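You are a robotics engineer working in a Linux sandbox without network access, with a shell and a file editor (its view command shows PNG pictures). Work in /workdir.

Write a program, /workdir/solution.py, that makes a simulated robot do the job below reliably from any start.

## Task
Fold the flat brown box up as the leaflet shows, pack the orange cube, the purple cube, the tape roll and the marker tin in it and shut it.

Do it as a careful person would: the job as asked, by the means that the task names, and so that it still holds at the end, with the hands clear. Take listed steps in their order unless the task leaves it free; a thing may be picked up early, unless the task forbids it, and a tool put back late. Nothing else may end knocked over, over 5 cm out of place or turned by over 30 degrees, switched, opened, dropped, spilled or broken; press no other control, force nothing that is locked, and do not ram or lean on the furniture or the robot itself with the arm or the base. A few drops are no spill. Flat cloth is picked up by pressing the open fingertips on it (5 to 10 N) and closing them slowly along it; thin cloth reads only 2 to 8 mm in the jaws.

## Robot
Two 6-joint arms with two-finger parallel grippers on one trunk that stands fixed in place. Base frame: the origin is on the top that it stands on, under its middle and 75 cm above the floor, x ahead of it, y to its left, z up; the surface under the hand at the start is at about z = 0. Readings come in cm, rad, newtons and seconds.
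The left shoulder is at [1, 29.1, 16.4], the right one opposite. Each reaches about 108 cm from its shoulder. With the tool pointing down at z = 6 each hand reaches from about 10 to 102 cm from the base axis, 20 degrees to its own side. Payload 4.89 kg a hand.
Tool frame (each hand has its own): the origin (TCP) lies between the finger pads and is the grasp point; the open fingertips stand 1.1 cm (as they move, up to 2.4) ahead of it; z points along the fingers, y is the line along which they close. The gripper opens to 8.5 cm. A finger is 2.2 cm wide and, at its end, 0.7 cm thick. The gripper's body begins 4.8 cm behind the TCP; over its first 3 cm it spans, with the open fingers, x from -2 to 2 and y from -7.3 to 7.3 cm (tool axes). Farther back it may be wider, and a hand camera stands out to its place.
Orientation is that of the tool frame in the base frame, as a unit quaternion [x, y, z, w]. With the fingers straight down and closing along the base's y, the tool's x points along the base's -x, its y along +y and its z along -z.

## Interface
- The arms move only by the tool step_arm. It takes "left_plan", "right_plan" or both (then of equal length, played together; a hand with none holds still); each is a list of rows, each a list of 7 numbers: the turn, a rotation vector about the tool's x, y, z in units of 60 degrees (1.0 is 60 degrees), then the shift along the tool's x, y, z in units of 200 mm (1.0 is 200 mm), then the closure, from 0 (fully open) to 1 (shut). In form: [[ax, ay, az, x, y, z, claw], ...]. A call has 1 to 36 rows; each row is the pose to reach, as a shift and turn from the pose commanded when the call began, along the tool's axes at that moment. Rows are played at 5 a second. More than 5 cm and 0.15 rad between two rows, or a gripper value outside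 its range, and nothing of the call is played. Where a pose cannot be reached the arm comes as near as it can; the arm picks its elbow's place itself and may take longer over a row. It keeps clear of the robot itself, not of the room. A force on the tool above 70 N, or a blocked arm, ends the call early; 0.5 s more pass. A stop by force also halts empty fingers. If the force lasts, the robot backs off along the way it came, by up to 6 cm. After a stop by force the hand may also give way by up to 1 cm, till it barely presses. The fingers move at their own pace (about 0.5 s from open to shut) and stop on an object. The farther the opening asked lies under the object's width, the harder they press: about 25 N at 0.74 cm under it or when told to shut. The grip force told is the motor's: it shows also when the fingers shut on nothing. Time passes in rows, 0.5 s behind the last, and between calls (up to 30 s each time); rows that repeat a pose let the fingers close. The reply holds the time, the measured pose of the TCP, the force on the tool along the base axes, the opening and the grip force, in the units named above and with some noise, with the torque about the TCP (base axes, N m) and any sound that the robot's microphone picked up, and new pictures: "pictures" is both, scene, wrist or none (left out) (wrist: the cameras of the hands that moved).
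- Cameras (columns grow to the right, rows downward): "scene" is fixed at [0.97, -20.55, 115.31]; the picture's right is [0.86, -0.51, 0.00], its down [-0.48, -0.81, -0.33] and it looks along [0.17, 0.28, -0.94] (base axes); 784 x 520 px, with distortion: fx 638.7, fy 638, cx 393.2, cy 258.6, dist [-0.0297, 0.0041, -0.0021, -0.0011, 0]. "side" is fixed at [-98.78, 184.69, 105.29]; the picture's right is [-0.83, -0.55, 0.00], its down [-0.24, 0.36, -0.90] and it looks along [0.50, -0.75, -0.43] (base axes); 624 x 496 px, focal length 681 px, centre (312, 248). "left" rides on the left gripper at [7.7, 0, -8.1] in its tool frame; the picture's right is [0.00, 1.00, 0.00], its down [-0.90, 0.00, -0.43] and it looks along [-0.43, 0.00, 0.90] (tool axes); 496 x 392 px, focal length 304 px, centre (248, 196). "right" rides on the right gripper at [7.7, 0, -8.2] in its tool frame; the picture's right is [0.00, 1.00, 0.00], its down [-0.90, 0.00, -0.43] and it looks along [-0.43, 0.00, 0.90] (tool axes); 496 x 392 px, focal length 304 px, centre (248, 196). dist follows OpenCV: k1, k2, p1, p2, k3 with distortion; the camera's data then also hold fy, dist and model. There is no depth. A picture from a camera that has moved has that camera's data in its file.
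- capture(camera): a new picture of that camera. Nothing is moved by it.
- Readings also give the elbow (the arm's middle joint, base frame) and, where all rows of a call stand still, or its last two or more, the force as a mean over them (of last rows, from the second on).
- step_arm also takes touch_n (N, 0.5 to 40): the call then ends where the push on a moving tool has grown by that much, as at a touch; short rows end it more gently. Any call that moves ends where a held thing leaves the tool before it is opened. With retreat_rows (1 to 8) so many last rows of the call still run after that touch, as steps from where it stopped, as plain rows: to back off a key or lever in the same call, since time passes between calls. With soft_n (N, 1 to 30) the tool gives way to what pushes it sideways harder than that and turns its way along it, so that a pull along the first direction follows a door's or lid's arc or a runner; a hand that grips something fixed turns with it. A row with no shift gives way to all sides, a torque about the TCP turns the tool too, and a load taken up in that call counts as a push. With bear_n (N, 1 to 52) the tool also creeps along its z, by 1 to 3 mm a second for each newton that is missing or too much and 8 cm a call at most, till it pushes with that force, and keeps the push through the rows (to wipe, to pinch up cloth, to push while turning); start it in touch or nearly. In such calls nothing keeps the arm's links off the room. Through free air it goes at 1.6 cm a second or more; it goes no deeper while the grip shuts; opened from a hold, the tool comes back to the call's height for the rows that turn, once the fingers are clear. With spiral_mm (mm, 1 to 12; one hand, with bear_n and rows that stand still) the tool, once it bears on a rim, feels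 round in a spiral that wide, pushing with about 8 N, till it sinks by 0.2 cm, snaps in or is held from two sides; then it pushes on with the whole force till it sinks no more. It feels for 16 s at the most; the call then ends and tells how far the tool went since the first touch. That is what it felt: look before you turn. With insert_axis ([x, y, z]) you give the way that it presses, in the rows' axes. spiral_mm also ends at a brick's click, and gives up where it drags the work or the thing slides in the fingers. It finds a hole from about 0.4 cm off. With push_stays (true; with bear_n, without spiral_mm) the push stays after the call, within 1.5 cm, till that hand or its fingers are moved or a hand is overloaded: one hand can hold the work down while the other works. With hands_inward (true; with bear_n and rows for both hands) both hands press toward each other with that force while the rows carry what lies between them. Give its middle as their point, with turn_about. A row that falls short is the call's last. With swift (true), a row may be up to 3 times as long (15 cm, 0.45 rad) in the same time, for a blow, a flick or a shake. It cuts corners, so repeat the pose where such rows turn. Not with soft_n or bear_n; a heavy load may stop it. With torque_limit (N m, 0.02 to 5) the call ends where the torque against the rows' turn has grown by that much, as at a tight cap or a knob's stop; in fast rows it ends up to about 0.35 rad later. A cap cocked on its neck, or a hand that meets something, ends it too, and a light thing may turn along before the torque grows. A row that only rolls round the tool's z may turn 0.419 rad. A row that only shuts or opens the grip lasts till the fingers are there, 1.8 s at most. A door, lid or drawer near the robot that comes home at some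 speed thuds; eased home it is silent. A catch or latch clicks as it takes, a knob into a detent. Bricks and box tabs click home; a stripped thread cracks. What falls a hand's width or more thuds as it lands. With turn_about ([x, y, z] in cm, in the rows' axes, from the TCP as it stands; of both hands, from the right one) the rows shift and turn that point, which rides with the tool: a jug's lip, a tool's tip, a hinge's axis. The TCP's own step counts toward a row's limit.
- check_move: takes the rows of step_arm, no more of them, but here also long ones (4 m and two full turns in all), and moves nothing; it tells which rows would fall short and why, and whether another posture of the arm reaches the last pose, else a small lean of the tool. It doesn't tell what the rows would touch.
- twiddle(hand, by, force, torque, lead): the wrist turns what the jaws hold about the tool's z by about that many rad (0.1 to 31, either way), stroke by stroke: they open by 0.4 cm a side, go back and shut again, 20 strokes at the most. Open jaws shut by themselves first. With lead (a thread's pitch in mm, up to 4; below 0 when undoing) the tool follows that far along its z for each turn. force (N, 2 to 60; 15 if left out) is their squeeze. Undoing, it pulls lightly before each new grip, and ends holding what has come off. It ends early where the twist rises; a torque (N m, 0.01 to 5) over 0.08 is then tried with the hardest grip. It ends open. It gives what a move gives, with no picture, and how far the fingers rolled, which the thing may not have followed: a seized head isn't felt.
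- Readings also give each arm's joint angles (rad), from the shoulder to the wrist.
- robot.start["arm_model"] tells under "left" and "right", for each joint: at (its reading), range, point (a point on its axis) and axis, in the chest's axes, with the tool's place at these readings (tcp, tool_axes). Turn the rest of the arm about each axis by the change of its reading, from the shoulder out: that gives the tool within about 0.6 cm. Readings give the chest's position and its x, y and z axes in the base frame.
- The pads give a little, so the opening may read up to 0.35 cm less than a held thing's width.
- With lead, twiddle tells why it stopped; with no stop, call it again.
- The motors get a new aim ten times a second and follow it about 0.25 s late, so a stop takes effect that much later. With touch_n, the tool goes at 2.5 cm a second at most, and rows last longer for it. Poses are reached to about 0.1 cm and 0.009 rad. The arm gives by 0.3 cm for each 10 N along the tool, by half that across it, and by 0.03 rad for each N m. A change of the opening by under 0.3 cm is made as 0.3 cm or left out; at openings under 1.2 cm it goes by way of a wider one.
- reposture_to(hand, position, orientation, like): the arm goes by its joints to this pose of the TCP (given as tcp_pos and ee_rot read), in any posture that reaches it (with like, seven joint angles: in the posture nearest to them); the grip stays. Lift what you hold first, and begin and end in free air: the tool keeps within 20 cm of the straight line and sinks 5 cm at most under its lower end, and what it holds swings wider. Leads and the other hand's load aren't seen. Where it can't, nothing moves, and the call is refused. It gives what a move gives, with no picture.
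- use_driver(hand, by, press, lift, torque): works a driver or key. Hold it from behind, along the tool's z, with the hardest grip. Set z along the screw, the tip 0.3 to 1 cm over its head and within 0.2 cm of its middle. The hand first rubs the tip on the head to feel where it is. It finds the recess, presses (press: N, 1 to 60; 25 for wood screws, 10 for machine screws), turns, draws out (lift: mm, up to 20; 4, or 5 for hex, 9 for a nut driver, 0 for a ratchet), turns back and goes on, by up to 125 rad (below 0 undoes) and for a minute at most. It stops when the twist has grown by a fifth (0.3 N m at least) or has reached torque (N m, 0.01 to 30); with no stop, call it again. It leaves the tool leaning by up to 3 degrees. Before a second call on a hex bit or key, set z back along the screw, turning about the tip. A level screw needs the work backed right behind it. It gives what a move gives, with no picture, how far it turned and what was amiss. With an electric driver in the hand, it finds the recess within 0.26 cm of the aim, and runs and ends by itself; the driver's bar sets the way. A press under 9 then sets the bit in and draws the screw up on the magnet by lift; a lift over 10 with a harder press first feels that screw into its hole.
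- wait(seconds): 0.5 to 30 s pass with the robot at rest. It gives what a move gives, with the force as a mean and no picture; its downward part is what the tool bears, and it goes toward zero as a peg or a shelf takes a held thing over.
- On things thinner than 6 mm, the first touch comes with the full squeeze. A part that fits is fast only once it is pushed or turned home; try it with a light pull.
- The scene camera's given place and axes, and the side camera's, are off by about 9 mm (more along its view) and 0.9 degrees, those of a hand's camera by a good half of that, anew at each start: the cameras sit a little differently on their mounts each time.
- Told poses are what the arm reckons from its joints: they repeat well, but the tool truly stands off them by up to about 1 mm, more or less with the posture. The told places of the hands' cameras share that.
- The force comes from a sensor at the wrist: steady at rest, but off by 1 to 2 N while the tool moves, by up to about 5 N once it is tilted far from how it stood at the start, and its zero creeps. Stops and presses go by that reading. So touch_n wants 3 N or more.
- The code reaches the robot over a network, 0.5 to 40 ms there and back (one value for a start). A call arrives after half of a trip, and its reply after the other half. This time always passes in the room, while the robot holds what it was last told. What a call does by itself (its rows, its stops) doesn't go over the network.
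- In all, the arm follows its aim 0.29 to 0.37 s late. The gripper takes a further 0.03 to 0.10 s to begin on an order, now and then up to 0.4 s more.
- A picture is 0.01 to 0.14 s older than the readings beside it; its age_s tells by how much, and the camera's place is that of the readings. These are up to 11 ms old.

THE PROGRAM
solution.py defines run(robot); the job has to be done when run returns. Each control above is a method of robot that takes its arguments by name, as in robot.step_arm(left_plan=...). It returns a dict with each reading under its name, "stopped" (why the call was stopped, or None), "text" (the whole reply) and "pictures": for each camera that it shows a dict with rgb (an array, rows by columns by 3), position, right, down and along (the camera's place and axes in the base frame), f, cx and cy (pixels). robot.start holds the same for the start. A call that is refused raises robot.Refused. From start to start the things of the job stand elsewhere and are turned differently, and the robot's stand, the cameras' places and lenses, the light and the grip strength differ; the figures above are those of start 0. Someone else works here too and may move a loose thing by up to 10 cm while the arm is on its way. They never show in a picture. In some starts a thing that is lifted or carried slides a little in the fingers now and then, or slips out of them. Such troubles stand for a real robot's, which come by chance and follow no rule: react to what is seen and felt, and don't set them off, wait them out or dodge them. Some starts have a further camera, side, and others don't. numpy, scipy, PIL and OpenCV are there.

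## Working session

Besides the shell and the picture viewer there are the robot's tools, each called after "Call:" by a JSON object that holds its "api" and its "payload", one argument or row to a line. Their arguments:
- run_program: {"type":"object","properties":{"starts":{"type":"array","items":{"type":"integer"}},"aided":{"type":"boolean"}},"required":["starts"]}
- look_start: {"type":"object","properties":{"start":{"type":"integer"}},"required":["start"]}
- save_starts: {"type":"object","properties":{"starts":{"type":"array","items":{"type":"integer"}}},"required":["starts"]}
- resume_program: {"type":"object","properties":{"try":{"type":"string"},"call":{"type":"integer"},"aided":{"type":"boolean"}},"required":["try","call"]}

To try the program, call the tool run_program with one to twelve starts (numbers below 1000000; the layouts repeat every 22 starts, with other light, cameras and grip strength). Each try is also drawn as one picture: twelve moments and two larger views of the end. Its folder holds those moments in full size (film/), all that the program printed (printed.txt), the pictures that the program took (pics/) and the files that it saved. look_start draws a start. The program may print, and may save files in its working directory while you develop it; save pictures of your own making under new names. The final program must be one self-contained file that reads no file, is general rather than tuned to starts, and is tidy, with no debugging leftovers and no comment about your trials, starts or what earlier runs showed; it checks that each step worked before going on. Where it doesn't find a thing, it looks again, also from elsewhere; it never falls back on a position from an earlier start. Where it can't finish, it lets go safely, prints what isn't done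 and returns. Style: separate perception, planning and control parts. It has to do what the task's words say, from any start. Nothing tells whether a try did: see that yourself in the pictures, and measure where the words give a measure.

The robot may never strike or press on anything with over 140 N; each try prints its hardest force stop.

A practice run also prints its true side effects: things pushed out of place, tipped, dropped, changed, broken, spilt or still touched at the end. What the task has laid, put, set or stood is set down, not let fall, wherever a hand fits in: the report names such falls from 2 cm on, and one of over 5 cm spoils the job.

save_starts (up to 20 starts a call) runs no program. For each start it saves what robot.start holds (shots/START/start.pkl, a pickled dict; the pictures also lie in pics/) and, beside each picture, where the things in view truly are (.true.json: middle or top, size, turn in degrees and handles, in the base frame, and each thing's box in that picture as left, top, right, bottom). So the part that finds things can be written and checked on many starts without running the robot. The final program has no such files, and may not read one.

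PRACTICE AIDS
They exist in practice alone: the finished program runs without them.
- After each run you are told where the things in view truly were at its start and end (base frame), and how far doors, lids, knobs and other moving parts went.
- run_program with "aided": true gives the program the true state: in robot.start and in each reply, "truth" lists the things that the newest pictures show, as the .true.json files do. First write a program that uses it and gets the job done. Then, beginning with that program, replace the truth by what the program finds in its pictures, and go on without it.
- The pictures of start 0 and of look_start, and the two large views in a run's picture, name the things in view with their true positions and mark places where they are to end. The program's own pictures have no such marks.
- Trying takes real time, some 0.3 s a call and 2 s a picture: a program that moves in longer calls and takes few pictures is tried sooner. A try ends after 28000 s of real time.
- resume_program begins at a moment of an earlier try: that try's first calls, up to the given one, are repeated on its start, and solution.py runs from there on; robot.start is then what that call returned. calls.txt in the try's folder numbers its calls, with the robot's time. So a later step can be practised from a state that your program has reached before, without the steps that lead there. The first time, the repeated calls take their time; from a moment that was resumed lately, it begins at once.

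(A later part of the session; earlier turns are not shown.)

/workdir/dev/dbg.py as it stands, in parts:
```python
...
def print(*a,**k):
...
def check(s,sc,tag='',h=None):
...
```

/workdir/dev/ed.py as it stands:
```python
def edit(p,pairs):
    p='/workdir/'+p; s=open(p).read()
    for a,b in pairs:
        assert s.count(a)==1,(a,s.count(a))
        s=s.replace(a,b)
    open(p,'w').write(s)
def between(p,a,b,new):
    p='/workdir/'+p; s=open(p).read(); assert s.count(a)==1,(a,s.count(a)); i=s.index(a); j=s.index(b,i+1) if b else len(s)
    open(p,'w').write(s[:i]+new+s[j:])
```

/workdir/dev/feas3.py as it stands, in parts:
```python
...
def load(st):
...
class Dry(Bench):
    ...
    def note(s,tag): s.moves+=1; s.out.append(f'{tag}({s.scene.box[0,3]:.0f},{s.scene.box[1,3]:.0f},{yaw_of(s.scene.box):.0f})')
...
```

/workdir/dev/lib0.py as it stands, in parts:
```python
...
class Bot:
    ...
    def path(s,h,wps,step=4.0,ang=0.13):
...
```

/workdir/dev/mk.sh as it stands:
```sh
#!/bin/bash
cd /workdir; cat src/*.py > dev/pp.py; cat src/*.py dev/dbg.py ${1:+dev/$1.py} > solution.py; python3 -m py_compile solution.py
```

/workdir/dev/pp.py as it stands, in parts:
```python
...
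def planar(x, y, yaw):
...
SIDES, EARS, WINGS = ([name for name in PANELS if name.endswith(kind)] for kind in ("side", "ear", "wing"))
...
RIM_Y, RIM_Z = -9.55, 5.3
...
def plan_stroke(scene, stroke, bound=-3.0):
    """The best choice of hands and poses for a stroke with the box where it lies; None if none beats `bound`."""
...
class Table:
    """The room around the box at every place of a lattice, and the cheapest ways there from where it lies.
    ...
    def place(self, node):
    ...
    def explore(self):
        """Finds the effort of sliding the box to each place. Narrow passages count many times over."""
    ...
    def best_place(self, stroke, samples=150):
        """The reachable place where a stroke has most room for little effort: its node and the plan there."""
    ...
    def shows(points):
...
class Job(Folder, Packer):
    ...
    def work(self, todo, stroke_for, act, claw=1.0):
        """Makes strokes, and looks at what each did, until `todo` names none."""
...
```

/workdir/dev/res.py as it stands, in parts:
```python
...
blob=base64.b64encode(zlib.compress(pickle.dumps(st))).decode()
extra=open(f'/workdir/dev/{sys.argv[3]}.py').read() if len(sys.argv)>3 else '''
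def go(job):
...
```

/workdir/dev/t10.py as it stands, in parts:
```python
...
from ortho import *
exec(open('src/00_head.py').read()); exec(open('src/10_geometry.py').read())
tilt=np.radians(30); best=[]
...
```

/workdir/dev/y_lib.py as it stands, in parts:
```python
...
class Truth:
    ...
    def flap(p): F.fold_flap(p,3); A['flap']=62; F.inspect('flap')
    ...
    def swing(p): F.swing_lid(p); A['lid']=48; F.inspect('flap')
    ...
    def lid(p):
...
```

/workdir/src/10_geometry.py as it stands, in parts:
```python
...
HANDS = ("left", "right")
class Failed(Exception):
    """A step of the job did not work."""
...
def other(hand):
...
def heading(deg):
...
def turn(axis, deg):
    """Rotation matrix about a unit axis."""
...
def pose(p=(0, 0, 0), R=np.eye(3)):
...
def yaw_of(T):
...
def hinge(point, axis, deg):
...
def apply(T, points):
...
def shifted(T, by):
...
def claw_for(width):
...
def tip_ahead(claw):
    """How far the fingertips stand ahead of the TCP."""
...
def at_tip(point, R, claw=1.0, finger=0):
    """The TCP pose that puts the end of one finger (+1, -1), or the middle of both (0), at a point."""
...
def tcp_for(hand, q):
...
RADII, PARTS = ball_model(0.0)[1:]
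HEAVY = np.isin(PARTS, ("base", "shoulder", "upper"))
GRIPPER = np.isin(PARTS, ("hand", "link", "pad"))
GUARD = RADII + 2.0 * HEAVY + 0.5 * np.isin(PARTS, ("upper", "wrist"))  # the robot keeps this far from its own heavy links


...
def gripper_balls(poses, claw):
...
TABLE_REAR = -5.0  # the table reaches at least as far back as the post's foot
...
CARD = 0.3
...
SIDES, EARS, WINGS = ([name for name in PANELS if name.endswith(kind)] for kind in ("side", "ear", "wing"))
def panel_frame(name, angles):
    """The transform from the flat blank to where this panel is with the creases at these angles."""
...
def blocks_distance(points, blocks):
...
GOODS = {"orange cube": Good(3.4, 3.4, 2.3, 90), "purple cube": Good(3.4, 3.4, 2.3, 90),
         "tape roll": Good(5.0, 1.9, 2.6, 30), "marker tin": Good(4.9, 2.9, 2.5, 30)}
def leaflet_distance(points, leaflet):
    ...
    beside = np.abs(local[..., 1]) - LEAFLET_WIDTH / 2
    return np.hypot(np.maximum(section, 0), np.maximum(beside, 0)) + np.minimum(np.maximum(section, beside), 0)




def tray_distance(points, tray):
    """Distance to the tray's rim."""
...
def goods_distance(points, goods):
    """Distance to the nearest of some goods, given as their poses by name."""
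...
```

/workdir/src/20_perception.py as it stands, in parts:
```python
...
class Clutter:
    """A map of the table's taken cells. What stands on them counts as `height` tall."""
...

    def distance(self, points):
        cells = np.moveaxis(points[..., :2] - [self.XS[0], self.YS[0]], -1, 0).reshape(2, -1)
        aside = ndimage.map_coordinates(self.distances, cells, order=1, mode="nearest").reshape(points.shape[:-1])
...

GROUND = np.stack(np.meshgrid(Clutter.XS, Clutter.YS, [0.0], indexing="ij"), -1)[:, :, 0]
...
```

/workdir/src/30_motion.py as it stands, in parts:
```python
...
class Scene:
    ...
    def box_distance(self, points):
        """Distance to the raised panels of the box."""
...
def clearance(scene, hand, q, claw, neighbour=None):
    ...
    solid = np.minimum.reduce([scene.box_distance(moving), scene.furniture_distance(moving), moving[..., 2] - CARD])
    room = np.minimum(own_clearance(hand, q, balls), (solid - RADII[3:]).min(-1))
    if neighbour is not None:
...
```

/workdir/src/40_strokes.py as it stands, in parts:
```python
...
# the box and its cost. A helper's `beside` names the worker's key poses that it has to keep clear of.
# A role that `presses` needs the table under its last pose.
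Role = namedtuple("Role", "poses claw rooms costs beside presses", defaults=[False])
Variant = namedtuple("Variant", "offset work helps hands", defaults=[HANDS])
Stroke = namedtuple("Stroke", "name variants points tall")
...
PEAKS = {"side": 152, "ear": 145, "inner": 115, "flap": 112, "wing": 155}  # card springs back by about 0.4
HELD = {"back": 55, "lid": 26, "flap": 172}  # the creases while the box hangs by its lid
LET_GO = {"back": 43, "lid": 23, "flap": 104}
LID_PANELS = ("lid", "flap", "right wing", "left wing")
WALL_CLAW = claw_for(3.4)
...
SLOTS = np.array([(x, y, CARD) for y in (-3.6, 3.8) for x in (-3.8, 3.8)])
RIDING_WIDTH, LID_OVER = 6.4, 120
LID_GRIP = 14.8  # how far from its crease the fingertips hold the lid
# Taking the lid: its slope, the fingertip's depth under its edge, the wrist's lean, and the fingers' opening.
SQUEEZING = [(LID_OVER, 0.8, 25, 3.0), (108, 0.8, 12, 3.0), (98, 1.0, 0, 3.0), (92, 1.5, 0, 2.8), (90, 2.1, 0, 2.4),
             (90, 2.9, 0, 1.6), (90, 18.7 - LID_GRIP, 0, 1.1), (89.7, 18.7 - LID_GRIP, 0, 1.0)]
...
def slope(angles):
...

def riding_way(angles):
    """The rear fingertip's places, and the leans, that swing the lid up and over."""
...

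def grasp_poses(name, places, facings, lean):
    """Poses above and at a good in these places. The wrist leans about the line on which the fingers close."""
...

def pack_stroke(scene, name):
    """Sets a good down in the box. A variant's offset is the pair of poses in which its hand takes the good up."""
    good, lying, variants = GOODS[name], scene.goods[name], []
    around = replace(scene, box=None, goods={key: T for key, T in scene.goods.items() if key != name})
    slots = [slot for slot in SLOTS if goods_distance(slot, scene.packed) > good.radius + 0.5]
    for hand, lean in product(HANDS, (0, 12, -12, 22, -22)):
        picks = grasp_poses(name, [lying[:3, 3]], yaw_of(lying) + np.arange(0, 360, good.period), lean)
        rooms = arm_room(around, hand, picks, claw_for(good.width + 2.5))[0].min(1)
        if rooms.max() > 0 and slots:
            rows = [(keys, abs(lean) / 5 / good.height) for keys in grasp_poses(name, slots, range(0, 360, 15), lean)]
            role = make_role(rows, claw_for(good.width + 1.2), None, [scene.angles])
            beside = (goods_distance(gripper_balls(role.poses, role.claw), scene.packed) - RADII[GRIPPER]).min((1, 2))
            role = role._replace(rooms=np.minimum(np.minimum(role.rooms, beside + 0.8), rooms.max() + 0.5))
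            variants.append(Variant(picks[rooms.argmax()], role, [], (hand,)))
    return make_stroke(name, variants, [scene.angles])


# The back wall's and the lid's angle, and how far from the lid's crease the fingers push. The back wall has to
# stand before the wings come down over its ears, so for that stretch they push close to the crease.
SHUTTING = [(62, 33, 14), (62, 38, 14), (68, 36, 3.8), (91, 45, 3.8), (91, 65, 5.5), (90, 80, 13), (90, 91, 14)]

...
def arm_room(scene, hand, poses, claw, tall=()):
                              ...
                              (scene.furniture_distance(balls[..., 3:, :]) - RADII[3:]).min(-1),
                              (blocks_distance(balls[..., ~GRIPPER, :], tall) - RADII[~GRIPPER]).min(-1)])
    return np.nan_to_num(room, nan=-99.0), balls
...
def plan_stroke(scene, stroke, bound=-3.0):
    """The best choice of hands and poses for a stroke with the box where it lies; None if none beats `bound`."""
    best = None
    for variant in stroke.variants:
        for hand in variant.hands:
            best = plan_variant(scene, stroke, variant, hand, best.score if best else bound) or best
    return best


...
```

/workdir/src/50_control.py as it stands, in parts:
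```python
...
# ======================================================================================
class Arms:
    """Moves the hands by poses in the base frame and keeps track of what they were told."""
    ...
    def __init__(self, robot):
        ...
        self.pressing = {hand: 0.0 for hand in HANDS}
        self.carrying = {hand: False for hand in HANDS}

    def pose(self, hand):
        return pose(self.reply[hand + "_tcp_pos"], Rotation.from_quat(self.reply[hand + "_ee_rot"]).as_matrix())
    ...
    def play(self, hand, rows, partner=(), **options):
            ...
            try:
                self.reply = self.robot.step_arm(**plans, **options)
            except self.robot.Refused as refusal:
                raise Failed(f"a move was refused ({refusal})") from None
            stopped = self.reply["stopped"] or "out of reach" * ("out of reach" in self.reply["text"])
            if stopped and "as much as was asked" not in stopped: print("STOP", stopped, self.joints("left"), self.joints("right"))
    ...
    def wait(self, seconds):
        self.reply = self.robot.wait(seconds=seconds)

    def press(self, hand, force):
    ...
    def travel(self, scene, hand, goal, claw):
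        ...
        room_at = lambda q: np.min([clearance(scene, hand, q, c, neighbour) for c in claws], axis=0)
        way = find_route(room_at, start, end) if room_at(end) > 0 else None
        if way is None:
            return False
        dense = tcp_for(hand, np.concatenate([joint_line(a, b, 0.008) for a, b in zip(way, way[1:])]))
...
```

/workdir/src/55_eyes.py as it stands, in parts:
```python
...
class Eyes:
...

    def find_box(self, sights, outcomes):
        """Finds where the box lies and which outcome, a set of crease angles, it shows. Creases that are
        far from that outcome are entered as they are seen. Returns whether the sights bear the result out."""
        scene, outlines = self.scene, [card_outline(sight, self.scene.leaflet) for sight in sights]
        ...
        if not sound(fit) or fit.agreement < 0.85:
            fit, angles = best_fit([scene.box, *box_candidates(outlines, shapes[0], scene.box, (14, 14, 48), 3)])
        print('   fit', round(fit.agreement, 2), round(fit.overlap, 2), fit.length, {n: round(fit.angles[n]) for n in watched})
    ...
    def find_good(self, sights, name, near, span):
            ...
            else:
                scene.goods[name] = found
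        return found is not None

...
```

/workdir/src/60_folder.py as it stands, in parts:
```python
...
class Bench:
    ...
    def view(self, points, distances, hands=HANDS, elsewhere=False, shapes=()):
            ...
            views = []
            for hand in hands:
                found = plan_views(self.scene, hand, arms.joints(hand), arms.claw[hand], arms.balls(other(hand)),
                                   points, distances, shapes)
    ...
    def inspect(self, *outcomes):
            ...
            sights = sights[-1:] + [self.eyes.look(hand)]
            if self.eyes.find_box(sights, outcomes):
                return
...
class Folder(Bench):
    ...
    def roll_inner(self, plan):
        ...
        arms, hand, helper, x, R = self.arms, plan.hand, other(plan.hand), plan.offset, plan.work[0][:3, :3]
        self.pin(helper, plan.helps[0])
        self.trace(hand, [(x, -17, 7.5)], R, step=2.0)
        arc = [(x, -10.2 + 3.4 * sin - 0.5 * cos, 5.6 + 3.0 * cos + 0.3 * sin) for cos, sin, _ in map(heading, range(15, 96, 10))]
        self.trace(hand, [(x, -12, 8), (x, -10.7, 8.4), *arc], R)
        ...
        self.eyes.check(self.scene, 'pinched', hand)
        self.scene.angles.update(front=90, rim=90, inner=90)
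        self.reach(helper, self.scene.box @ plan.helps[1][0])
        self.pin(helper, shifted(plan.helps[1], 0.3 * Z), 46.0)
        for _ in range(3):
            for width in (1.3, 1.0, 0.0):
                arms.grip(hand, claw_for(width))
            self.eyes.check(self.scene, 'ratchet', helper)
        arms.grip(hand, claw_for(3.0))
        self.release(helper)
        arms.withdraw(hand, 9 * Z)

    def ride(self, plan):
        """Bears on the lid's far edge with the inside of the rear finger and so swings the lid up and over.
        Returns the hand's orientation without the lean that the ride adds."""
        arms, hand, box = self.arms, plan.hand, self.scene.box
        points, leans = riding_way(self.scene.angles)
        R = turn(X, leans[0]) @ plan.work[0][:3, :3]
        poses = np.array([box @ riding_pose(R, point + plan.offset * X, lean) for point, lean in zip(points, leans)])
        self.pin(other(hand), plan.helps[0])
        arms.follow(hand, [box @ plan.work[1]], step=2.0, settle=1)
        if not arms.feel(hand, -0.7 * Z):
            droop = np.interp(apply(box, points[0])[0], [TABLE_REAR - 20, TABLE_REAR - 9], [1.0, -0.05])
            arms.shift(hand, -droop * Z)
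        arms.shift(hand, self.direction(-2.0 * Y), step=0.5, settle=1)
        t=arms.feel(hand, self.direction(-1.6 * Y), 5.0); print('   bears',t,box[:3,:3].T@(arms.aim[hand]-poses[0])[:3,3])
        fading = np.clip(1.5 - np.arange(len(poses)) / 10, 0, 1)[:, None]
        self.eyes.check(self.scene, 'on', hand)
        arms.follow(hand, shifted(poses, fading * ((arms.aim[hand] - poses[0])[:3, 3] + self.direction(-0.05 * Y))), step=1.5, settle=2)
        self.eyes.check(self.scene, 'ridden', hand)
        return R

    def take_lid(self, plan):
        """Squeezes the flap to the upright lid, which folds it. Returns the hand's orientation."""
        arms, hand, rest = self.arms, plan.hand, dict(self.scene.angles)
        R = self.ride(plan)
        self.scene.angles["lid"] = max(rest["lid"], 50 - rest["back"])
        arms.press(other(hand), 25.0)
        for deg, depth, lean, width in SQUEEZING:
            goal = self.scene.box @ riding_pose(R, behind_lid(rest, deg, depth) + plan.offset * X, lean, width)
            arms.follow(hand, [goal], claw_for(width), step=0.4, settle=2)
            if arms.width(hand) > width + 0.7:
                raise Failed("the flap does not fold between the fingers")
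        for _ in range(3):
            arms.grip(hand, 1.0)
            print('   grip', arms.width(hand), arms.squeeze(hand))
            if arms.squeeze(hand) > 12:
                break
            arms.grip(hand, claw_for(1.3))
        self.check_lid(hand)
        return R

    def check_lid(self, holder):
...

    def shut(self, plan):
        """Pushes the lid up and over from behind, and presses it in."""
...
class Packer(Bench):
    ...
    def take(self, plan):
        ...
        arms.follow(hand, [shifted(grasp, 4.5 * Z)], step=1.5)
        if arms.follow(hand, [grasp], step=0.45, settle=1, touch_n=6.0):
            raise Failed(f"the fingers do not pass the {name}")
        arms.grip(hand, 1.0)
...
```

```bash
cd /workdir; cat > dev/tmp.py <<'E'
import sys; sys.path.insert(0,'/workdir/dev')
from ed import *
edit('src/10_geometry.py',[
("""GUARD = RADII + 2.0 * HEAVY + 0.5 * np.isin(PARTS, ("upper", "wrist"))  # the robot keeps this far from its own heavy links
""","""GUARD = RADII + 2.0 * HEAVY + 0.5 * np.isin(PARTS, ("upper", "wrist"))  # what the robot keeps from its own links
BULK = RADII + 2.7 * HEAVY  # what other things have to keep from them
"""),
("""np.minimum(np.maximum(section, beside), 0)




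def tray""","""np.minimum(np.maximum(section, beside), 0)


def tray""")])
edit('src/30_motion.py',[("(solid - RADII[3:]).min(-1))","(solid - BULK[3:]).min(-1))")])
edit('src/40_strokes.py',[
("(blocks_distance(balls[..., ~GRIPPER, :], tall) - RADII[~GRIPPER]).min(-1)])","(blocks_distance(balls[..., ~GRIPPER, :], tall) - BULK[~GRIPPER]).min(-1)])"),
("""HELD = {"back": 55, "lid": 26, "flap": 172}  # the creases while the box hangs by its lid
""","""HELD = {"back": 47, "lid": 28, "flap": 172}  # the creases while a hand holds the lid
"""),
("""RIDING_WIDTH, LID_OVER = 6.4, 120
""","""RIDING_WIDTH = 6.4
"""),
("SQUEEZING = [(LID_OVER, 0.8, 25, 3.0),","SQUEEZING = [(120, 0.8, 25, 3.0),"),
("""Variant = namedtuple("Variant", "offset work helps hands", defaults=[HANDS])""",
 """Variant = namedtuple("Variant", "offset work helps hands errand", defaults=[HANDS, None])"""),
("""# A role that `presses` needs the table under its last pose.
""","""# A role that `presses` needs the table under its last pose. A variant's `errand` holds the balls of an arm
# that is busy elsewhere on the table, and that the box must leave room for.
"""),
("""    best = None
    for variant in stroke.variants:
        for hand in variant.hands:
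""","""    best = None
    for variant in stroke.variants:
        if variant.errand is not None and (scene.box_distance(variant.errand) - BULK).min() < 0.3:
            continue
        for hand in variant.hands:
"""),
])
between('src/40_strokes.py','def riding_way(angles):','def grasp_poses(','''def swing(angles):
    """The slope that the lid needs before the fingers can close over its flap."""
    return 120 if angles["flap"] < 85 else 92


def riding_way(angles):
    """The rear fingertip's places, and the leans, that swing the lid up."""
    start, end = slope(angles), swing(angles)
    degs, lifted = np.linspace(start, end, int(abs(end - start)) // 4 + 2), max(start, 40)
    first = np.interp(start, [0, 8, 30], [0.1, 1.0, 1.8])
    depths = np.interp(degs, [lifted, (lifted + end) / 2, end], [first, 1.2, 0.8])
    return np.array([behind_lid(angles, *both) for both in zip(degs, depths)]), np.interp(degs, [end - 40, end], [10, 25])


def squeezing_poses(R, x, angles):
    """The poses in which the fingers close over the flap of the lid that they have swung up."""
    return [riding_pose(R, behind_lid(angles, min(deg, swing(angles)), depth) + x * X, lean, width)
            for deg, depth, lean, width in SQUEEZING]


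def holding_pose(R, x, angles, lean):
    """The pose of a hand that took the upright lid with orientation R, `x` from its middle."""
    return at_tip(apply(panel_frame("lid", angles), [x, 15 + LID_GRIP, CARD]), turn(-X, lean) @ R)


def raising_pose(R, x, back, squeeze=0.0):
    """The hand leans against the lid's crease, which would otherwise give in place of the back wall's.
    The weaker its grip, the more it has to."""
    angles = {"back": back, "lid": 90 - back + np.interp(back, [0, 50, 82], [0, 2, 4])}
    return holding_pose(R, x, angles, np.interp(back, [30, 82], [0, np.interp(squeeze, [13, 32], [20, 14])]))


def lid_stroke(name, angles):
    """Swings the lid up, takes hold of it and stands the back wall up by it."""
    slopes = [deg for deg in (10, 45, 90, 105, 120) if slope(angles) < deg <= swing(angles)]
    shapes = [angles, {**angles, **HELD}] + [{**angles, "lid": deg - angles["back"]} for deg in slopes]
    shapes += [{**angles, "back": 90, "lid": 0}] * (angles["back"] < STOOD_UP)
    (points, leans), variants = riding_way(angles), []
    keys = [(points[0] + [0, 3, 8], leans[0]), (points[0] + [0, 3, 0.5], leans[0])]
    keys += [(points[i], leans[i]) for i in (len(points) // 2, -1)]
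    helps = [pin_role(FLOOR_PINS, shapes, (0, 3, 4, 5, 6, 7))]
    for x in (0, -2, 2):
        rows = [([riding_pose(R, point + x * X, lean) for point, lean in keys] + squeezing_poses(R, x, angles)[2::5]
                 + [raising_pose(R, x, 82), holding_pose(R, x, HELD, 90 - slope(HELD))], cost + abs(x) / 3)
                for R, cost in orientations((0, 180), (10, 20), (0, 180), 0.6)]
        variants.append(Variant(x, make_role(rows, 0.5), helps))
    return make_stroke(name, variants, shapes)


FINGER_CORNERS = np.array([(x, side * y, z) for x in (-1.1, 1.1) for side in (-1, 1)
                           for y, z in ((FINGER, 0), (1.2, -0.7), (1.2, -1.6))])
HELD_AXES = turn(-X, 90 - slope(HELD))  # from the upright lid to the held one


def wing_point(sign, R, grip, deg):
    """Where the shut fingertips hold a wing at an angle while the lid is held at `grip`.
    Their inner corner bears on it far from its crease, where the push twists the lid least."""
    along, normal = heading(-deg) * [sign, 1, 0], heading(90 - deg) * [sign, 1, 0]
    corners = FINGER_CORNERS @ R.T @ HELD_AXES
    bearing = np.exp(-corners @ (normal + np.interp(deg, [30, 90], [0.5, 0]) * along) / 0.2)
    reach = np.interp(deg, [45, 80, 115, 140], [3.3, 2.5, 2.5, 3.0]) - bearing @ (corners @ along) / bearing.sum()
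    offset = [0, 0.15, -0.3] + reach * along + (CARD / 2 - (corners @ normal).min()) * normal
    return np.array([8.85 * sign, grip[1], grip[2]]) + HELD_AXES @ offset


def wing_stroke(name, angles, holder, hold):
    """Folds a wing while the other hand holds the lid in the pose `hold`. The box sways meanwhile."""
    sign, grip = SIGN[name.split()[0]], apply(hold, [0, 0, tip_ahead(1.0)])
    turns = orientations(range(0, 360, 45), (15, 30, 45), [270 + sign * deg for deg in (0, 40, 80, 110)], 0.4)
    turns = [(HELD_AXES @ R, cost) for R, cost in turns]
    paths = [([wing_point(sign, R, grip, deg) for deg in (-25, 30, 90, PEAKS["wing"])], R, cost) for R, cost in turns]
    push = make_role([(tips_at([tips[0] + 6 * Z, *tips], R), cost) for tips, R, cost in paths], 1.0, (0,), [angles], (name,))
    sway = [hinge(grip, Z, deg) for deg in (-4, 4)]
    return make_stroke(name, [Variant(0, make_role([([hold], 0.0)]), [push], (holder,))], [angles, {**angles, **LET_GO}], sway)


''')
between('src/40_strokes.py','def pack_stroke(scene, name):','# The back wall\'s and the lid\'s angle','''def pack_stroke(scene, name):
    """Sets a good down in the box. A variant's offset is the pair of poses in which its hand takes the good up."""
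    good, lying, variants = GOODS[name], scene.goods[name], []
    around = replace(scene, goods={key: T for key, T in scene.goods.items() if key != name})
    slots = [slot for slot in SLOTS if goods_distance(slot, scene.packed) > good.radius + 0.5]
    for hand, lean in product(HANDS, (0, 12, -12, 22, -22)):
        picks = grasp_poses(name, [lying[:3, 3]], yaw_of(lying) + np.arange(0, 360, good.period), lean)
        rooms, balls = arm_room(around, hand, picks, claw_for(good.width + 2.5))
        rooms, beside_box = rooms.min(1), np.nan_to_num((scene.box_distance(balls) - BULK).min((1, 2)))
        best = np.argmax(np.minimum(rooms, AMPLE) + np.clip(beside_box, -1, 1) - 99 * (rooms <= 0))
        if rooms[best] > 0 and slots:
            rows = [(keys, abs(lean) / 5 / good.height) for keys in grasp_poses(name, slots, range(0, 360, 15), lean)]
            role = make_role(rows, claw_for(good.width + 1.2), None, [scene.angles])
            beside = (goods_distance(gripper_balls(role.poses, role.claw), scene.packed) - RADII[GRIPPER]).min((1, 2))
            role = role._replace(rooms=np.minimum(np.minimum(role.rooms, beside + 0.8), rooms[best] + 0.5))
            variants.append(Variant(picks[best], role, [], (hand,), balls[best]))
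    return make_stroke(name, variants, [scene.angles])


''')
edit('src/40_strokes.py',[("""LID_PANELS = (""","""STOOD_UP = 33  # a back wall that rests at this angle has been stood up
LID_PANELS = (""")])
edit('src/20_perception.py',[("""    def distance(self, points):
        cells""","""    def cleared(self, middle, radius):
        \"\"\"The map with the cells round a place left free.\"\"\"
        return Clutter((self.distances < 0) & (np.linalg.norm(GROUND - middle, axis=-1) > radius), self.height)

    def distance(self, points):
        cells""")])
edit('src/55_eyes.py',[("""                scene.goods[name] = found
""","""                scene.goods[name], scene.clutter = found, scene.clutter.cleared(found[:3, 3], GOODS[name].width / 2 + 2.2)
""")])
edit('src/50_control.py',[
("""        self.carrying = {hand: False for hand in HANDS}
""","""        self.carrying = {hand: False for hand in HANDS}
        self.clicks = 0
"""),
("""            stopped = self.reply["stopped"] or""","""            self.clicks += str(self.reply.get("heard")).count("click")
            stopped = self.reply["stopped"] or"""),
("""        way = find_route(room_at, start, end) if room_at(end) > 0 else None
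        if way is None:
""","""        low_room_at = lambda q: np.minimum(room_at(q), CARRYING_HEIGHT + 2.5 - tcp_for(hand, q)[..., 2, 3])
        rules = [low_room_at, room_at] if self.carrying[hand] else [room_at]
        way = next(filter(None, (find_route(rule, start, end) for rule in rules if rule(end) > 0)), None)
        if way is None:
"""),
("""class Arms:""","""CARRYING_HEIGHT = 15.0  # goods are carried no higher where that can be helped


class Arms:""")])
between('src/60_folder.py','    def ride(self, plan):','    def shut(self, plan):','''    def ride(self, plan):
        """Bears on the lid's far edge with the inside of the rear finger and so swings the lid up.
        Returns the hand's orientation without the lean that the ride adds."""
        arms, hand, box = self.arms, plan.hand, self.scene.box
        points, leans = riding_way(self.scene.angles)
        R = turn(X, leans[0]) @ plan.work[0][:3, :3]
        poses = np.array([box @ riding_pose(R, point + plan.offset * X, lean) for point, lean in zip(points, leans)])
        self.pin(other(hand), plan.helps[0])
        arms.follow(hand, [box @ plan.work[1]], step=2.0, settle=1)
        if not arms.feel(hand, -0.7 * Z):
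            droop = np.interp(apply(box, points[0])[0], [TABLE_REAR - 20, TABLE_REAR - 9], [1.0, -0.05])
            arms.shift(hand, -droop * Z)
        arms.shift(hand, self.direction(-2.0 * Y), step=0.5, settle=1)
        t=arms.feel(hand, self.direction(-1.6 * Y), 5.0); print('   bears',t,box[:3,:3].T@(arms.aim[hand]-poses[0])[:3,3])
        found = (arms.aim[hand] - poses[0])[:3, 3] + self.direction(-0.05 * Y)
        self.eyes.check(self.scene, 'on', hand)
        fading = np.clip(np.linspace(1.5, -1.5, len(poses)), 0, 1)[:, None]
        arms.follow(hand, shifted(poses, fading * found), step=1.5, settle=2)
        self.eyes.check(self.scene, 'ridden', hand)
        return R

    def take_lid(self, hand, poses):
        """Squeezes the flap to the upright lid, which folds it, and takes hold of both."""
        arms = self.arms
        for goal, (*_, width) in zip(poses, SQUEEZING):
            arms.follow(hand, [self.scene.box @ goal], claw_for(width), step=0.4, settle=2)
            if arms.width(hand) > width + 0.7:
                raise Failed("the flap does not fold between the fingers")
        for _ in range(3):
            arms.grip(hand, 1.0)
            print('   grip', arms.width(hand), arms.squeeze(hand))
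            if arms.squeeze(hand) > 10:
                break
            arms.grip(hand, claw_for(1.3))
        self.check_lid(hand)

    def check_lid(self, holder):
        if not 0.45 < self.arms.width(holder) < 1.6:
            raise Failed("the lid is not between the fingers")

    def raise_back(self, hand, R, x):
        """Stands the back wall up by the held lid and keeps it there while its crease sets."""
        arms, squeeze = self.arms, self.arms.squeeze(hand)
        backs = np.arange(82, self.scene.angles["back"] * 1.3, -6)[::-1]
        arms.follow(hand, [self.scene.box @ raising_pose(R, x, back, squeeze) for back in backs], step=0.3)
        arms.wait(8.0)
        self.eyes.check(self.scene, 'back up', hand)
        arms.follow(hand, [self.scene.box @ raising_pose(R, x, 66, squeeze)], step=0.7)

    def fold_back_and_wings(self, plan):
        """Takes hold of the lid, stands the back wall up by it, and holds it while the other hand folds its wings."""
        arms, scene, hand, hold = self.arms, self.scene, plan.hand, plan.work[-1]
        R = self.ride(plan)
        try:
            arms.press(other(hand), 25.0)
            self.take_lid(hand, squeezing_poses(R, plan.offset, scene.angles))
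            if scene.angles["back"] < STOOD_UP:
                self.raise_back(hand, R, plan.offset)
            arms.follow(hand, [scene.box @ hold], step=0.7, settle=1)
            scene.angles.update(HELD)
            self.release(other(hand))
            self.eyes.check(self.scene, 'held', hand)
            for _ in range(4):
                self.check_lid(hand)
                strokes = [wing_stroke(name, scene.angles, hand, hold) for name in self.unfolded(WINGS)]
                if strokes:
                    self.fold_wing(self.make_room(lambda: strokes, (hand, hold)))
        finally:
            scene.angles.update(LET_GO)
            arms.follow(hand, [arms.aim[hand]] * 4, [claw_for(width) for width in (2.0, 3.5, 5.0, 7.0)], settle=3)
            arms.withdraw(hand, 7 * Z)

    def fold_wing(self, plan):
        """Folds a wing of the held lid. The push twists the lid in its grip and pries that open,
        so the holding hand turns against it by as much as its opening tells."""
        arms, holder, name, keys = self.arms, plan.hand, plan.stroke.name, plan.helps[0]
        hand, sign, R = other(holder), SIGN[name.split()[0]], keys[0][:3, :3]
        print('wing', name, round(plan.room, 1), round(plan.score, 1), 't', round(self.arms.reply['time_s']))
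        grip, held, width, peak = self.tip(holder), arms.aim[holder], arms.width(holder), PEAKS["wing"]
        point, pivot, twist = lambda deg: wing_point(sign, R, grip, deg), arms.tip(holder), 0.0
        self.reach(hand, self.scene.box @ keys[0])
        self.check_lid(holder)
        self.trace(hand, [point(-25)], R, step=1.5, settle=3)
        zero, stages, up = arms.force(hand), (-25, 10, 22, 33, 44, 56, 72, 90, peak), self.direction(HELD_AXES @ Z)
        for start, end in zip(stages, stages[1:]):
            shares = np.minimum(np.arange(1, (end - start) // 6 + 4) / ((end - start) // 6 + 1), 1)
            pried = np.degrees(np.clip(arms.width(holder) - width, 0, 0.7) / 2.2)
            wanted = (pried + 4.0) * np.interp(end, [0, 30, 56, 90], [0, 1, 1, 0])
            arms.play(hand, [(self.scene.box @ at_tip(point(start + share * (end - start)), R), 1.0) for share in shares],
                      [(hinge(pivot, up, sign * (twist + share * (wanted - twist))) @ held, 1.0) for share in shares])
            twist = wanted
            print('      ', end, round(twist, 1), arms.width(holder), np.linalg.norm(arms.force(hand) - zero).round(1), end='')
        arms.follow(holder, [held], step=0.5)
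        arms.wait(5.0)
        resists = np.linalg.norm(arms.force(hand) - zero) > 2.4
        print('   wing push', np.linalg.norm(arms.force(hand) - zero).round(1)); self.eyes.check(self.scene, 'wing', hand)
        self.scene.angles[name] = 86 * resists
        way_back = np.array([*map(point, range(peak - 15, 70, -15)), point(75) + [3 * sign, -3, 2]])
        self.trace(hand, way_back + (not resists) * 2.5 * HELD_AXES @ Z, R, step=1.5)

''')
between('src/60_folder.py','''        self.pin(helper, shifted(plan.helps[1], 0.3 * Z), 46.0)''','    def ride(self, plan):','''        for _ in range(3):
            self.pin(helper, shifted(plan.helps[1], 0.3 * Z), 46.0)
            for width in (1.3, 1.0, 0.0) * 3:
                arms.grip(hand, claw_for(width))
            self.eyes.check(self.scene, 'ratchet', helper)
            self.release(helper)
            if arms.clicks >= clicks + 2:
                break
        arms.grip(hand, claw_for(3.0))
        arms.withdraw(hand, 9 * Z)

''')
edit('src/60_folder.py',[
("""        self.pin(helper, plan.helps[0])
        self.trace(hand, [(x, -17, 7.5)], R, step=2.0)
""","""        clicks = arms.clicks
        self.pin(helper, plan.helps[0])
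        self.trace(hand, [(x, -17, 7.5)], R, step=2.0)
"""),
("settle=1, touch_n=6.0):\n            raise Failed(f\"the fingers do not pass","settle=1, touch_n=8.0):\n            raise Failed(f\"the fingers do not pass"),
("""            for hand in hands:
                found = plan_views""","""            for hand in (hand for hand in hands if not arms.carrying[hand]):
                found = plan_views"""),
])
E
python3 dev/tmp.py; grep -h "pin \[\|ratchet\|pinched\|heard" runs/081_start*/printed.txt | grep -B3 -A6 "pin \[.* -9\.[0-9] " | grep -v SOUND | cut -c1-140 | head -70
```

```text
   pinched [  0.  -15.6   2.2] F [-1.7 -2.7  0.4] w 0.28 call 223
   pin [-5.   3.   0.3] [ 0.  0. -1.] [-1.6 -0.5 40. ]
   pinched [ 5.  -9.6  2. ] F [-0.6  0.1  0.4] w 0.93 call 258
   pin [-6.  -9.5  5.6] [ 0.  0. -1.] [-3.5 -0.1 46.2]
   KEY 264 heard click, click
   ratchet [-6.  -9.5  5.3] F [-1.8  4.4 45.7] w 0.0 call 266
      T ratchet LFE=89.6 Lside=89.3 RFE=89.6 Rside=89.3 err=(0.0, 0.1, 0, 0) front=89.8 inner=89.9 rim=90.7
   ratchet [-6.  -9.5  5.3] F [-2.   2.9 45.8] w 0.0 call 270
      T ratchet err=(0.0, 0.1, 0, 0)
--
   pinched [ -0.  -15.5   2.2] F [ 0.3  1.2 -0.1] w 0.31 call 199
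   pin [-5.   3.1  0.4] [ 0.   0.2 -1. ] [-3.2 -3.7 38.7]
   pinched [ 5.  -9.6  2. ] F [0.5 0.7 0.5] w 0.92 call 224
   pin [-5.9 -9.5  5.5] [ 0.  0. -1.] [-2.7 -4.7 45.6]
   ratchet [-5.9 -9.5  5.4] F [-5.1  1.3 43.5] w 0.0 call 232
      T ratchet LFE=89.8 Lside=88.6 RFE=89.8 Rside=88.6 err=(0.0, 0.0, 0, 0) front=90.3 inner=104.7 rim=75.6
   KEY 234 heard click, click
   ratchet [-5.9 -9.5  5.2] F [-3.6  2.9 43.7] w 0.0 call 236
      T ratchet err=(-0.1, 0.1, 0, 0) inner=90.6 rim=90.0
--
   pinched [ -0.  -15.6   2.3] F [-0.5 -3.5 -0.1] w 0.3 call 204
   pin [2.9 5.  0.3] [ 0.  0. -1.] [-2.7  3.2 40.7]
   pinched [-5.  -9.6  2. ] F [ 0.6 -0.8  0. ] w 0.91 call 229
   pin [ 5.9 -9.6  5.6] [ 0.  0. -1.] [-3.5  1.6 45.4]
   KEY 235 heard click, click
   ratchet [ 5.9 -9.6  5.3] F [ 4.5  5.5 45.6] w 0.0 call 237
      T ratchet LFE=89.6 Lside=89.3 RFE=89.6 Rside=89.3 err=(0.1, -0.0, 0, 1) front=89.5 inner=89.1 rim=91.5
   ratchet [ 5.9 -9.6  5.3] F [ 4.   5.  44.9] w 0.0 call 241
      T ratchet err=(0.1, -0.0, 0, 0)
--
   pinched [ 5.  -9.6  2. ] F [-0.4  0.1 -0.2] w 0.92 call 231
   KEY 235 heard click, click
   pin [-5.9 -9.4  5.5] [ 0.2 -0.  -1. ] [-2.5 -1.1 46.9]
   ratchet [-5.9 -9.4  5.4] F [-2.4  2.8 43.9] w 0.0 call 239
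      T ratchet LFE=89.7 Lside=89.3 RFE=89.7 Rside=89.3 err=(0.1, 0.1, 0, 0) front=90.1 inner=90.1 rim=90.5
   ratchet [-5.9 -9.4  5.4] F [-1.9  2.4 45.3] w 0.0 call 243
      T ratchet err=(0.1, 0.1, 0, 0) inner=88.1 rim=92.5
   ratchet [-5.9 -9.4  5.3] F [-0.9  1.2 44.3] w 0.0 call 247
      T ratchet err=(0.1, 0.1, 0, 0) inner=86.4 rim=94.2
--
   pinched [ -0.  -15.5   2.3] F [-0.2 -0.7 -0.1] w 0.28 call 222
   pin [3.  4.9 0.5] [ 0.2 -0.  -1. ] [-1.3  4.5 39.4]
   pinched [-5.  -9.6  2. ] F [ 0.8 -0.1  0. ] w 0.92 call 257
   pin [ 5.9 -9.6  5.5] [ 0.  0. -1.] [-4.   1.7 45.1]
   ratchet [ 6.  -9.6  5.4] F [-0.7  4.5 45.3] w 0.0 call 265
      T ratchet LFE=89.6 Lside=88.4 RFE=89.6 Rside=88.4 err=(-0.0, -0.1, 1, 1) front=90.0 inner=108.6 rim=71.6
   KEY 267 heard click, click
   ratchet [ 6.  -9.6  5.3] F [-0.2  5.7 44.6] w 0.0 call 269
      T ratchet err=(-0.0, 0.0, 1, 1) inner=89.5 rim=91.1
```

```bash
cd /workdir; grep -A22 "plan roll" runs/081_start0/printed.txt | cut -c1-150; grep "inner=\|rim=" runs/081_start0/printed.txt | tail -5 | cut -c1-150
```

```text
plan roll right 2.9 1.9 off -5 z [ 0.  0. -1.] t 531
   confirm 0.99 0.98 85.5 0.22 0.1
      T confirm_box err=(-0.1, -0.0, 0, 0)
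   press [-7.9  3.2 40.2] [-5.3  1.5 39.3] [-0.01  0.    0.01]
   pin [5.  2.9 0.4] [-0.1  0.1 -1. ] [-5.3  1.5 39.3]
   arc [-5.  -6.8  5.8] F [ 0.4 -1.5  4.1] w 0.0 call 217
   down [-4.9 -8.2  2.4] F [-1.3  8.7 11.1] w 5.51 call 219
   pinch [-4.9 -9.2  2.4] F [ 0.7 -1.7 10.2] w 2.4 call 220
   pinched [-5.  -9.6  2. ] F [ 0.4  0.6 -0.1] w 0.92 call 225
   press [ 2.3 -3.3 47.6] [ 0.3 -2.  45.8] [ 0.02 -0.02 -0.01]
   pin [  6.1 -10.2   5.1] [-0.2  0.  -1. ] [ 0.3 -2.  45.8]
   ratchet [  6.1 -10.4   5. ] F [-0.4 -6.  43.7] w 0.0 call 233
      T ratchet LFE=89.9 Lside=88.3 RFE=89.9 Rside=88.3 err=(0.0, -0.1, -1, 0) front=90.4 inner=110.7 rim=69.3
   KEY 236 heard click, click
   SOUND 236 heard: click, click
   ratchet [  6.1 -10.3   4.9] F [-0.2 -4.9 44.6] w 0.0 call 237
      T ratchet err=(0.0, -0.1, -1, 0) inner=100.1 rim=80.3
   ratchet [  6.1 -10.3   4.9] F [-0.  -4.4 44.5] w 0.0 call 241
      T ratchet err=(0.1, -0.2, -1, 0)
   view left 0.75 0
   fit 1.0 0.99 127.5 {'front': 90, 'inner': 90}
     = find_box True call 247 log 48 ([11.2, 12.7], 46)
      T find_box err=(-0.0, -0.0, 0, 0) inner=97.5
      T find_box Rside=81.9 err=(0.0, -0.2, 0, 0) front=46.3 inner=21.5 rim=4.7
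      T ratchet LFE=89.9 Lside=88.3 RFE=89.9 Rside=88.3 err=(0.0, -0.1, -1, 0) front=90.4 inner=110.7 rim=69.3
      T ratchet err=(0.0, -0.1, -1, 0) inner=100.1 rim=80.3
      T find_box err=(-0.0, -0.0, 0, 0) inner=97.5
```

```bash
cd /workdir; cat > dev/tmp.py <<'E'
import sys; sys.path.insert(0,'/workdir/dev')
from ed import *
between('src/60_folder.py','''        self.scene.angles.update(front=90, rim=90, inner=90)''','    def ride(self, plan):','''        self.scene.angles.update(front=90, rim=90, inner=90)
        self.latch(hand, shifted(plan.helps[1], [0, 0.2, 0.3]), clicks + 2)
        arms.grip(hand, claw_for(3.0))
        arms.withdraw(hand, 9 * Z)

    def latch(self, pincher, keys, clicks):
        """Presses on the rim while the pinch is eased and renewed, until the tabs have clicked and the rim is level."""
        arms, hand = self.arms, other(pincher)
        self.reach(hand, self.scene.box @ keys[0])
        for _ in range(3):
            self.pin(hand, keys, 46.0)
            for width in (1.3, 1.0, 0.0) * 3:
                arms.grip(pincher, claw_for(width))
            self.eyes.check(self.scene, 'ratchet', hand)
            astray = max(RIM_Y - self.tip(hand)[1], 0.0)
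            self.release(hand)
            if arms.clicks >= clicks and astray < 0.3:
                return
            keys = shifted(keys, 0.4 * astray * Y)

''')
edit('src/50_control.py',[
("""            self.clicks += str(self.reply.get("heard")).count("click")
""",""),
("""                self.reply = self.robot.step_arm(**plans, **options)
""","""                self.note(self.robot.step_arm(**plans, **options))
"""),
("""        self.reply = self.robot.wait(seconds=seconds)
""","""        self.note(self.robot.wait(seconds=seconds))
"""),
("""    def pose(self, hand):""","""    def note(self, reply):
        self.reply, self.clicks = reply, self.clicks + str(reply.get("heard")).count("click")

    def pose(self, hand):"""),
])
edit('src/55_eyes.py',[
("def find_box(self, sights, outcomes):","def find_box(self, sights, outcomes, spans):"),
("(14, 14, 48), 3)])","spans, 3)])"),
("""Finds where the box lies and which outcome, a set of crease angles, it shows. Creases that are
        far from that outcome are entered as they are seen. Returns whether the sights bear the result out.""",
"""Finds where the box lies, within `spans` of where it was, and which outcome, a set of crease angles, it
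        shows. Creases that are far from that outcome are entered as they are seen. Returns whether it was found.""")])
edit('src/60_folder.py',[("if self.eyes.find_box(sights, outcomes):","if self.eyes.find_box(sights, outcomes, (14, 14, 48) if attempt < 2 else (24, 24, 180)):")])
E
python3 dev/tmp.py; bash dev/mk.sh; cd dev; (OMP_NUM_THREADS=1 python3 feas3.py 0 1 3 4 9 > ../feas/a.txt 2>&1 &); OMP_NUM_THREADS=1 timeout 560 python3 feas3.py 15 11 13 6 8; cat ../feas/a.txt
```

```text
15 7 46s Rside:r2.0 >(9,20,80) Lside:r1.6 LFE:r3.0 LBE:l2.8 >(6,16,55) RFE:r3.0 >part(6,17,74) >(6,18,100) RBE:l2.9 inner:r2.4 >(11,16,75) roll:r3.0 >(14,15,65) flap:l3.0 >(6,15,75) lid:l1.0 Lwing:l0.9 FAILED there is no place with room for the right wing
11 8 41s Rside:l3.0 >(17,-17,-20) Lside:r2.7 RBE:l3.0 >(22,-13,0) RFE:r3.0 >(16,1,90) LFE:r3.0 >(12,-13,60) LBE:r3.0 inner:l2.1 roll:l2.3 >(21,-3,55) flap:l3.0 >(22,-13,-10) lid:l2.5 Rwing:l2.2 tow(21,-16,-30) Lwing:l1.8 orange:r2.0 purple:r2.5 tape r:r2.3 marker:r2.4 >(25,-7,10) shut:l1.8
13 8 29s Rside:r3.0 >(17,18,25) Lside:l2.7 RFE:r3.0 LFE:r2.0 >(21,13,0) RBE:l3.0 >(11,15,55) LBE:l3.0 inner:r3.0 roll:r2.9 >(22,11,75) flap:l3.0 >(6,15,75) lid:l1.0 tow(20,8,45) Rwing:l2.3 tow(23,21,95) Lwing:l2.1 orange:r2.5 purple:r2.3 >(19,10,65) tape r:l2.3 marker:r2.3 shut:l1.7
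6 5 39s Rside:r2.5 >(21,19,95) Lside:r2.7 RFE:l3.0 LFE:r3.0 LBE:r1.7 >(29,26,10) RBE:l3.0 inner:r3.0 >(27,20,40) roll:r3.0 >(30,18,90) flap:l3.0 >(33,11,75) lid:l2.2 Lwing:l2.2 Rwing:l1.9 orange:l2.4 purple:r2.5 tape r:r2.3 marker:l2.0 shut:l1.6
8 6 63s Rside:r3.0 >(17,18,25) Lside:l2.7 RFE:r3.0 LFE:r2.0 >(23,10,15) RBE:l3.0 >(25,4,15) LBE:l3.0 inner:r3.0 roll:r3.0 >(23,5,70) flap:l3.0 >(28,-11,15) lid:l3.0 tow(29,-9,20) Lwing:l2.1 FAILED there is no place with room for the right wing
0 8 41s Lside:l3.0 >(15,17,15) Rside:l2.7 RFE:r2.8 >(19,12,-5) RBE:l3.0 >(25,15,5) LFE:r3.0 >(12,13,50) LBE:l3.0 inner:r3.0 roll:l3.0 flap:l2.9 >(6,15,75) lid:l1.0 tow(19,7,45) Rwing:l2.3 tow(27,17,90) Lwing:l2.2 orange:r2.3 purple:r2.2 tape r:r2.4 marker:r2.4 >(26,13,80) shut:l1.8
1 11 38s >(14,17,0) Rside:r3.0 >(17,17,20) Lside:l2.7 RFE:r3.0 >(19,15,5) RBE:l3.0 >(18,19,25) LFE:r3.0 >(11,15,55) LBE:l3.0 inner:r3.0 roll:r2.9 >(21,11,70) flap:l3.0 >(6,15,75) lid:l1.0 tow(17,8,30) Rwing:l2.3 tow(22,22,100) Lwing:l2.2 orange:r2.4 purple:r2.5 >(13,16,-65) tape r:l2.3 marker:l2.0 >(20,10,70) shut:l1.8
3 8 57s Rside:l2.7 >(13,18,75) Lside:r2.3 LFE:r3.0 RFE:r2.8 LBE:l1.3 >(14,12,100) RBE:l3.0 >(12,19,95) inner:r3.0 >(15,16,80) roll:l3.0 flap:l3.0 >(6,15,75) lid:l1.0 tow(18,8,45) Rwing:l2.3 tow(28,19,85) Lwing:l2.2 orange:r2.2 purple:r2.2 tape r:r2.3 marker:r2.4 >(20,9,65) shut:l1.7
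4 9 59s Rside:r2.2 >(14,19,20) Lside:l1.7 RFE:r2.3 >(17,22,30) LFE:r2.3 >(11,14,-15) RBE:l2.8 >(11,17,65) LBE:l3.0 inner:r3.0 >(16,14,75) roll:l3.0 flap:l3.0 >(6,15,75) lid:l1.0 tow(23,20,100) Lwing:l2.0 tow(15,9,30) Rwing:l2.1 orange:r2.5 purple:l1.9 tape r:r2.3 marker:r2.0 >(21,11,75) shut:l1.8
```

```bash
cd /workdir/dev; cat > w1.py <<'E'
import sys,pp
from feas3 import *
def state(st):
    sc=load(st); A=sc.angles
    for n in SIDES+EARS: A[n]=84
    A.update(front=90,inner=90,rim=90,flap=62); return sc
def wingtest(st,box,tag):
    sc=state(st); A=sc.angles; sc.box=planar(*box); p=plan_stroke(sc,lid_stroke('lid',A)); A.update(HELD); H=(p.hand,p.work[-1])
    out=[]
    for done in (None,'left wing'):
        if done: A[done]=86
        t=Table(sc,H); t.explore(); s=wing_stroke('right wing',A,*H); b=t.best_place(s,400)
        out.append((round(b[0],1),b[1] and xyz(t.place(b[1])),b[2] and round(b[2].room,1),b[2] and b[2].helps[0][0][:3,2],int(np.isfinite(t.effort).sum()),len(s.variants[0].helps[0].poses)))
    print(st,tag,p.hand,p.offset,p.work[-1][:3,2],p.work[-1][:3,0],round(p.room,1),out,flush=True)
def xyz(T): return np.array([*T[:2,3],yaw_of(T)])
if __name__=='__main__':
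    wingtest(15,(6,15,75),'now'); wingtest(8,(28,-11,15),'now')
    pp.BULK=RADII; wingtest(15,(6,15,75),'nobulk'); wingtest(8,(28,-11,15),'nobulk')
E
OMP_NUM_THREADS=1 python3 w1.py; cat ../feas/a.txt | tail -1
```

```text
15 now left 0 [ 0.17 -0.25 -0.95] [0.98 0.04 0.17] 1.0 [(np.float64(-4.4), array([15., 10., 60.]), np.float64(-2.5), array([-0.45,  0.34, -0.82]), 747, 102), (np.float64(-4.4), array([15., 10., 60.]), np.float64(-2.5), array([-0.45,  0.34, -0.82]), 958, 102)]
8 now left 2 [-0.34 -0.24 -0.91] [ 0.94 -0.09 -0.33] 3.0 [(np.float64(-3.1), array([29., -9., 20.]), np.float64(-1.6), array([-0.7 , -0.06, -0.71]), 1863, 102), (np.float64(-2.7), array([ 35., -19.,  35.]), np.float64(-1.6), array([-0.7 , -0.06, -0.71]), 3497, 102)]
15 nobulk left 0 [ 0.17 -0.25 -0.95] [0.98 0.04 0.17] 2.8 [(np.float64(-4.4), array([15., 10., 60.]), np.float64(-2.5), array([-0.45,  0.34, -0.82]), 802, 102), (np.float64(-4.4), array([15., 10., 60.]), np.float64(-2.5), array([-0.45,  0.34, -0.82]), 1006, 102)]
8 nobulk left 2 [-0.34 -0.24 -0.91] [ 0.94 -0.09 -0.33] 3.0 [(np.float64(-3.1), array([29., -9., 20.]), np.float64(-1.6), array([-0.7 , -0.06, -0.71]), 1876, 102), (np.float64(-2.7), array([ 36., -19.,  40.]), np.float64(-1.6), array([-0.7 , -0.06, -0.71]), 3602, 102)]
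9 11 48s Rside:r3.0 >(19,16,0) Lside:l1.7 >(12,17,20) RFE:r2.7 >(16,12,5) RBE:l3.0 >(8,17,85) LFE:r3.0 >(7,17,65) LBE:l3.0 inner:r1.9 >(13,17,85) roll:l2.9 >(17,14,70) flap:l3.0 >(6,15,75) lid:l1.0 tow(15,8,35) Rwing:l2.3 tow(19,19,85) Lwing:l1.2 orange:r2.6 purple:r2.4 >(15,9,50) tape r:l2.0 marker:r2.4 shut:l1.6
```

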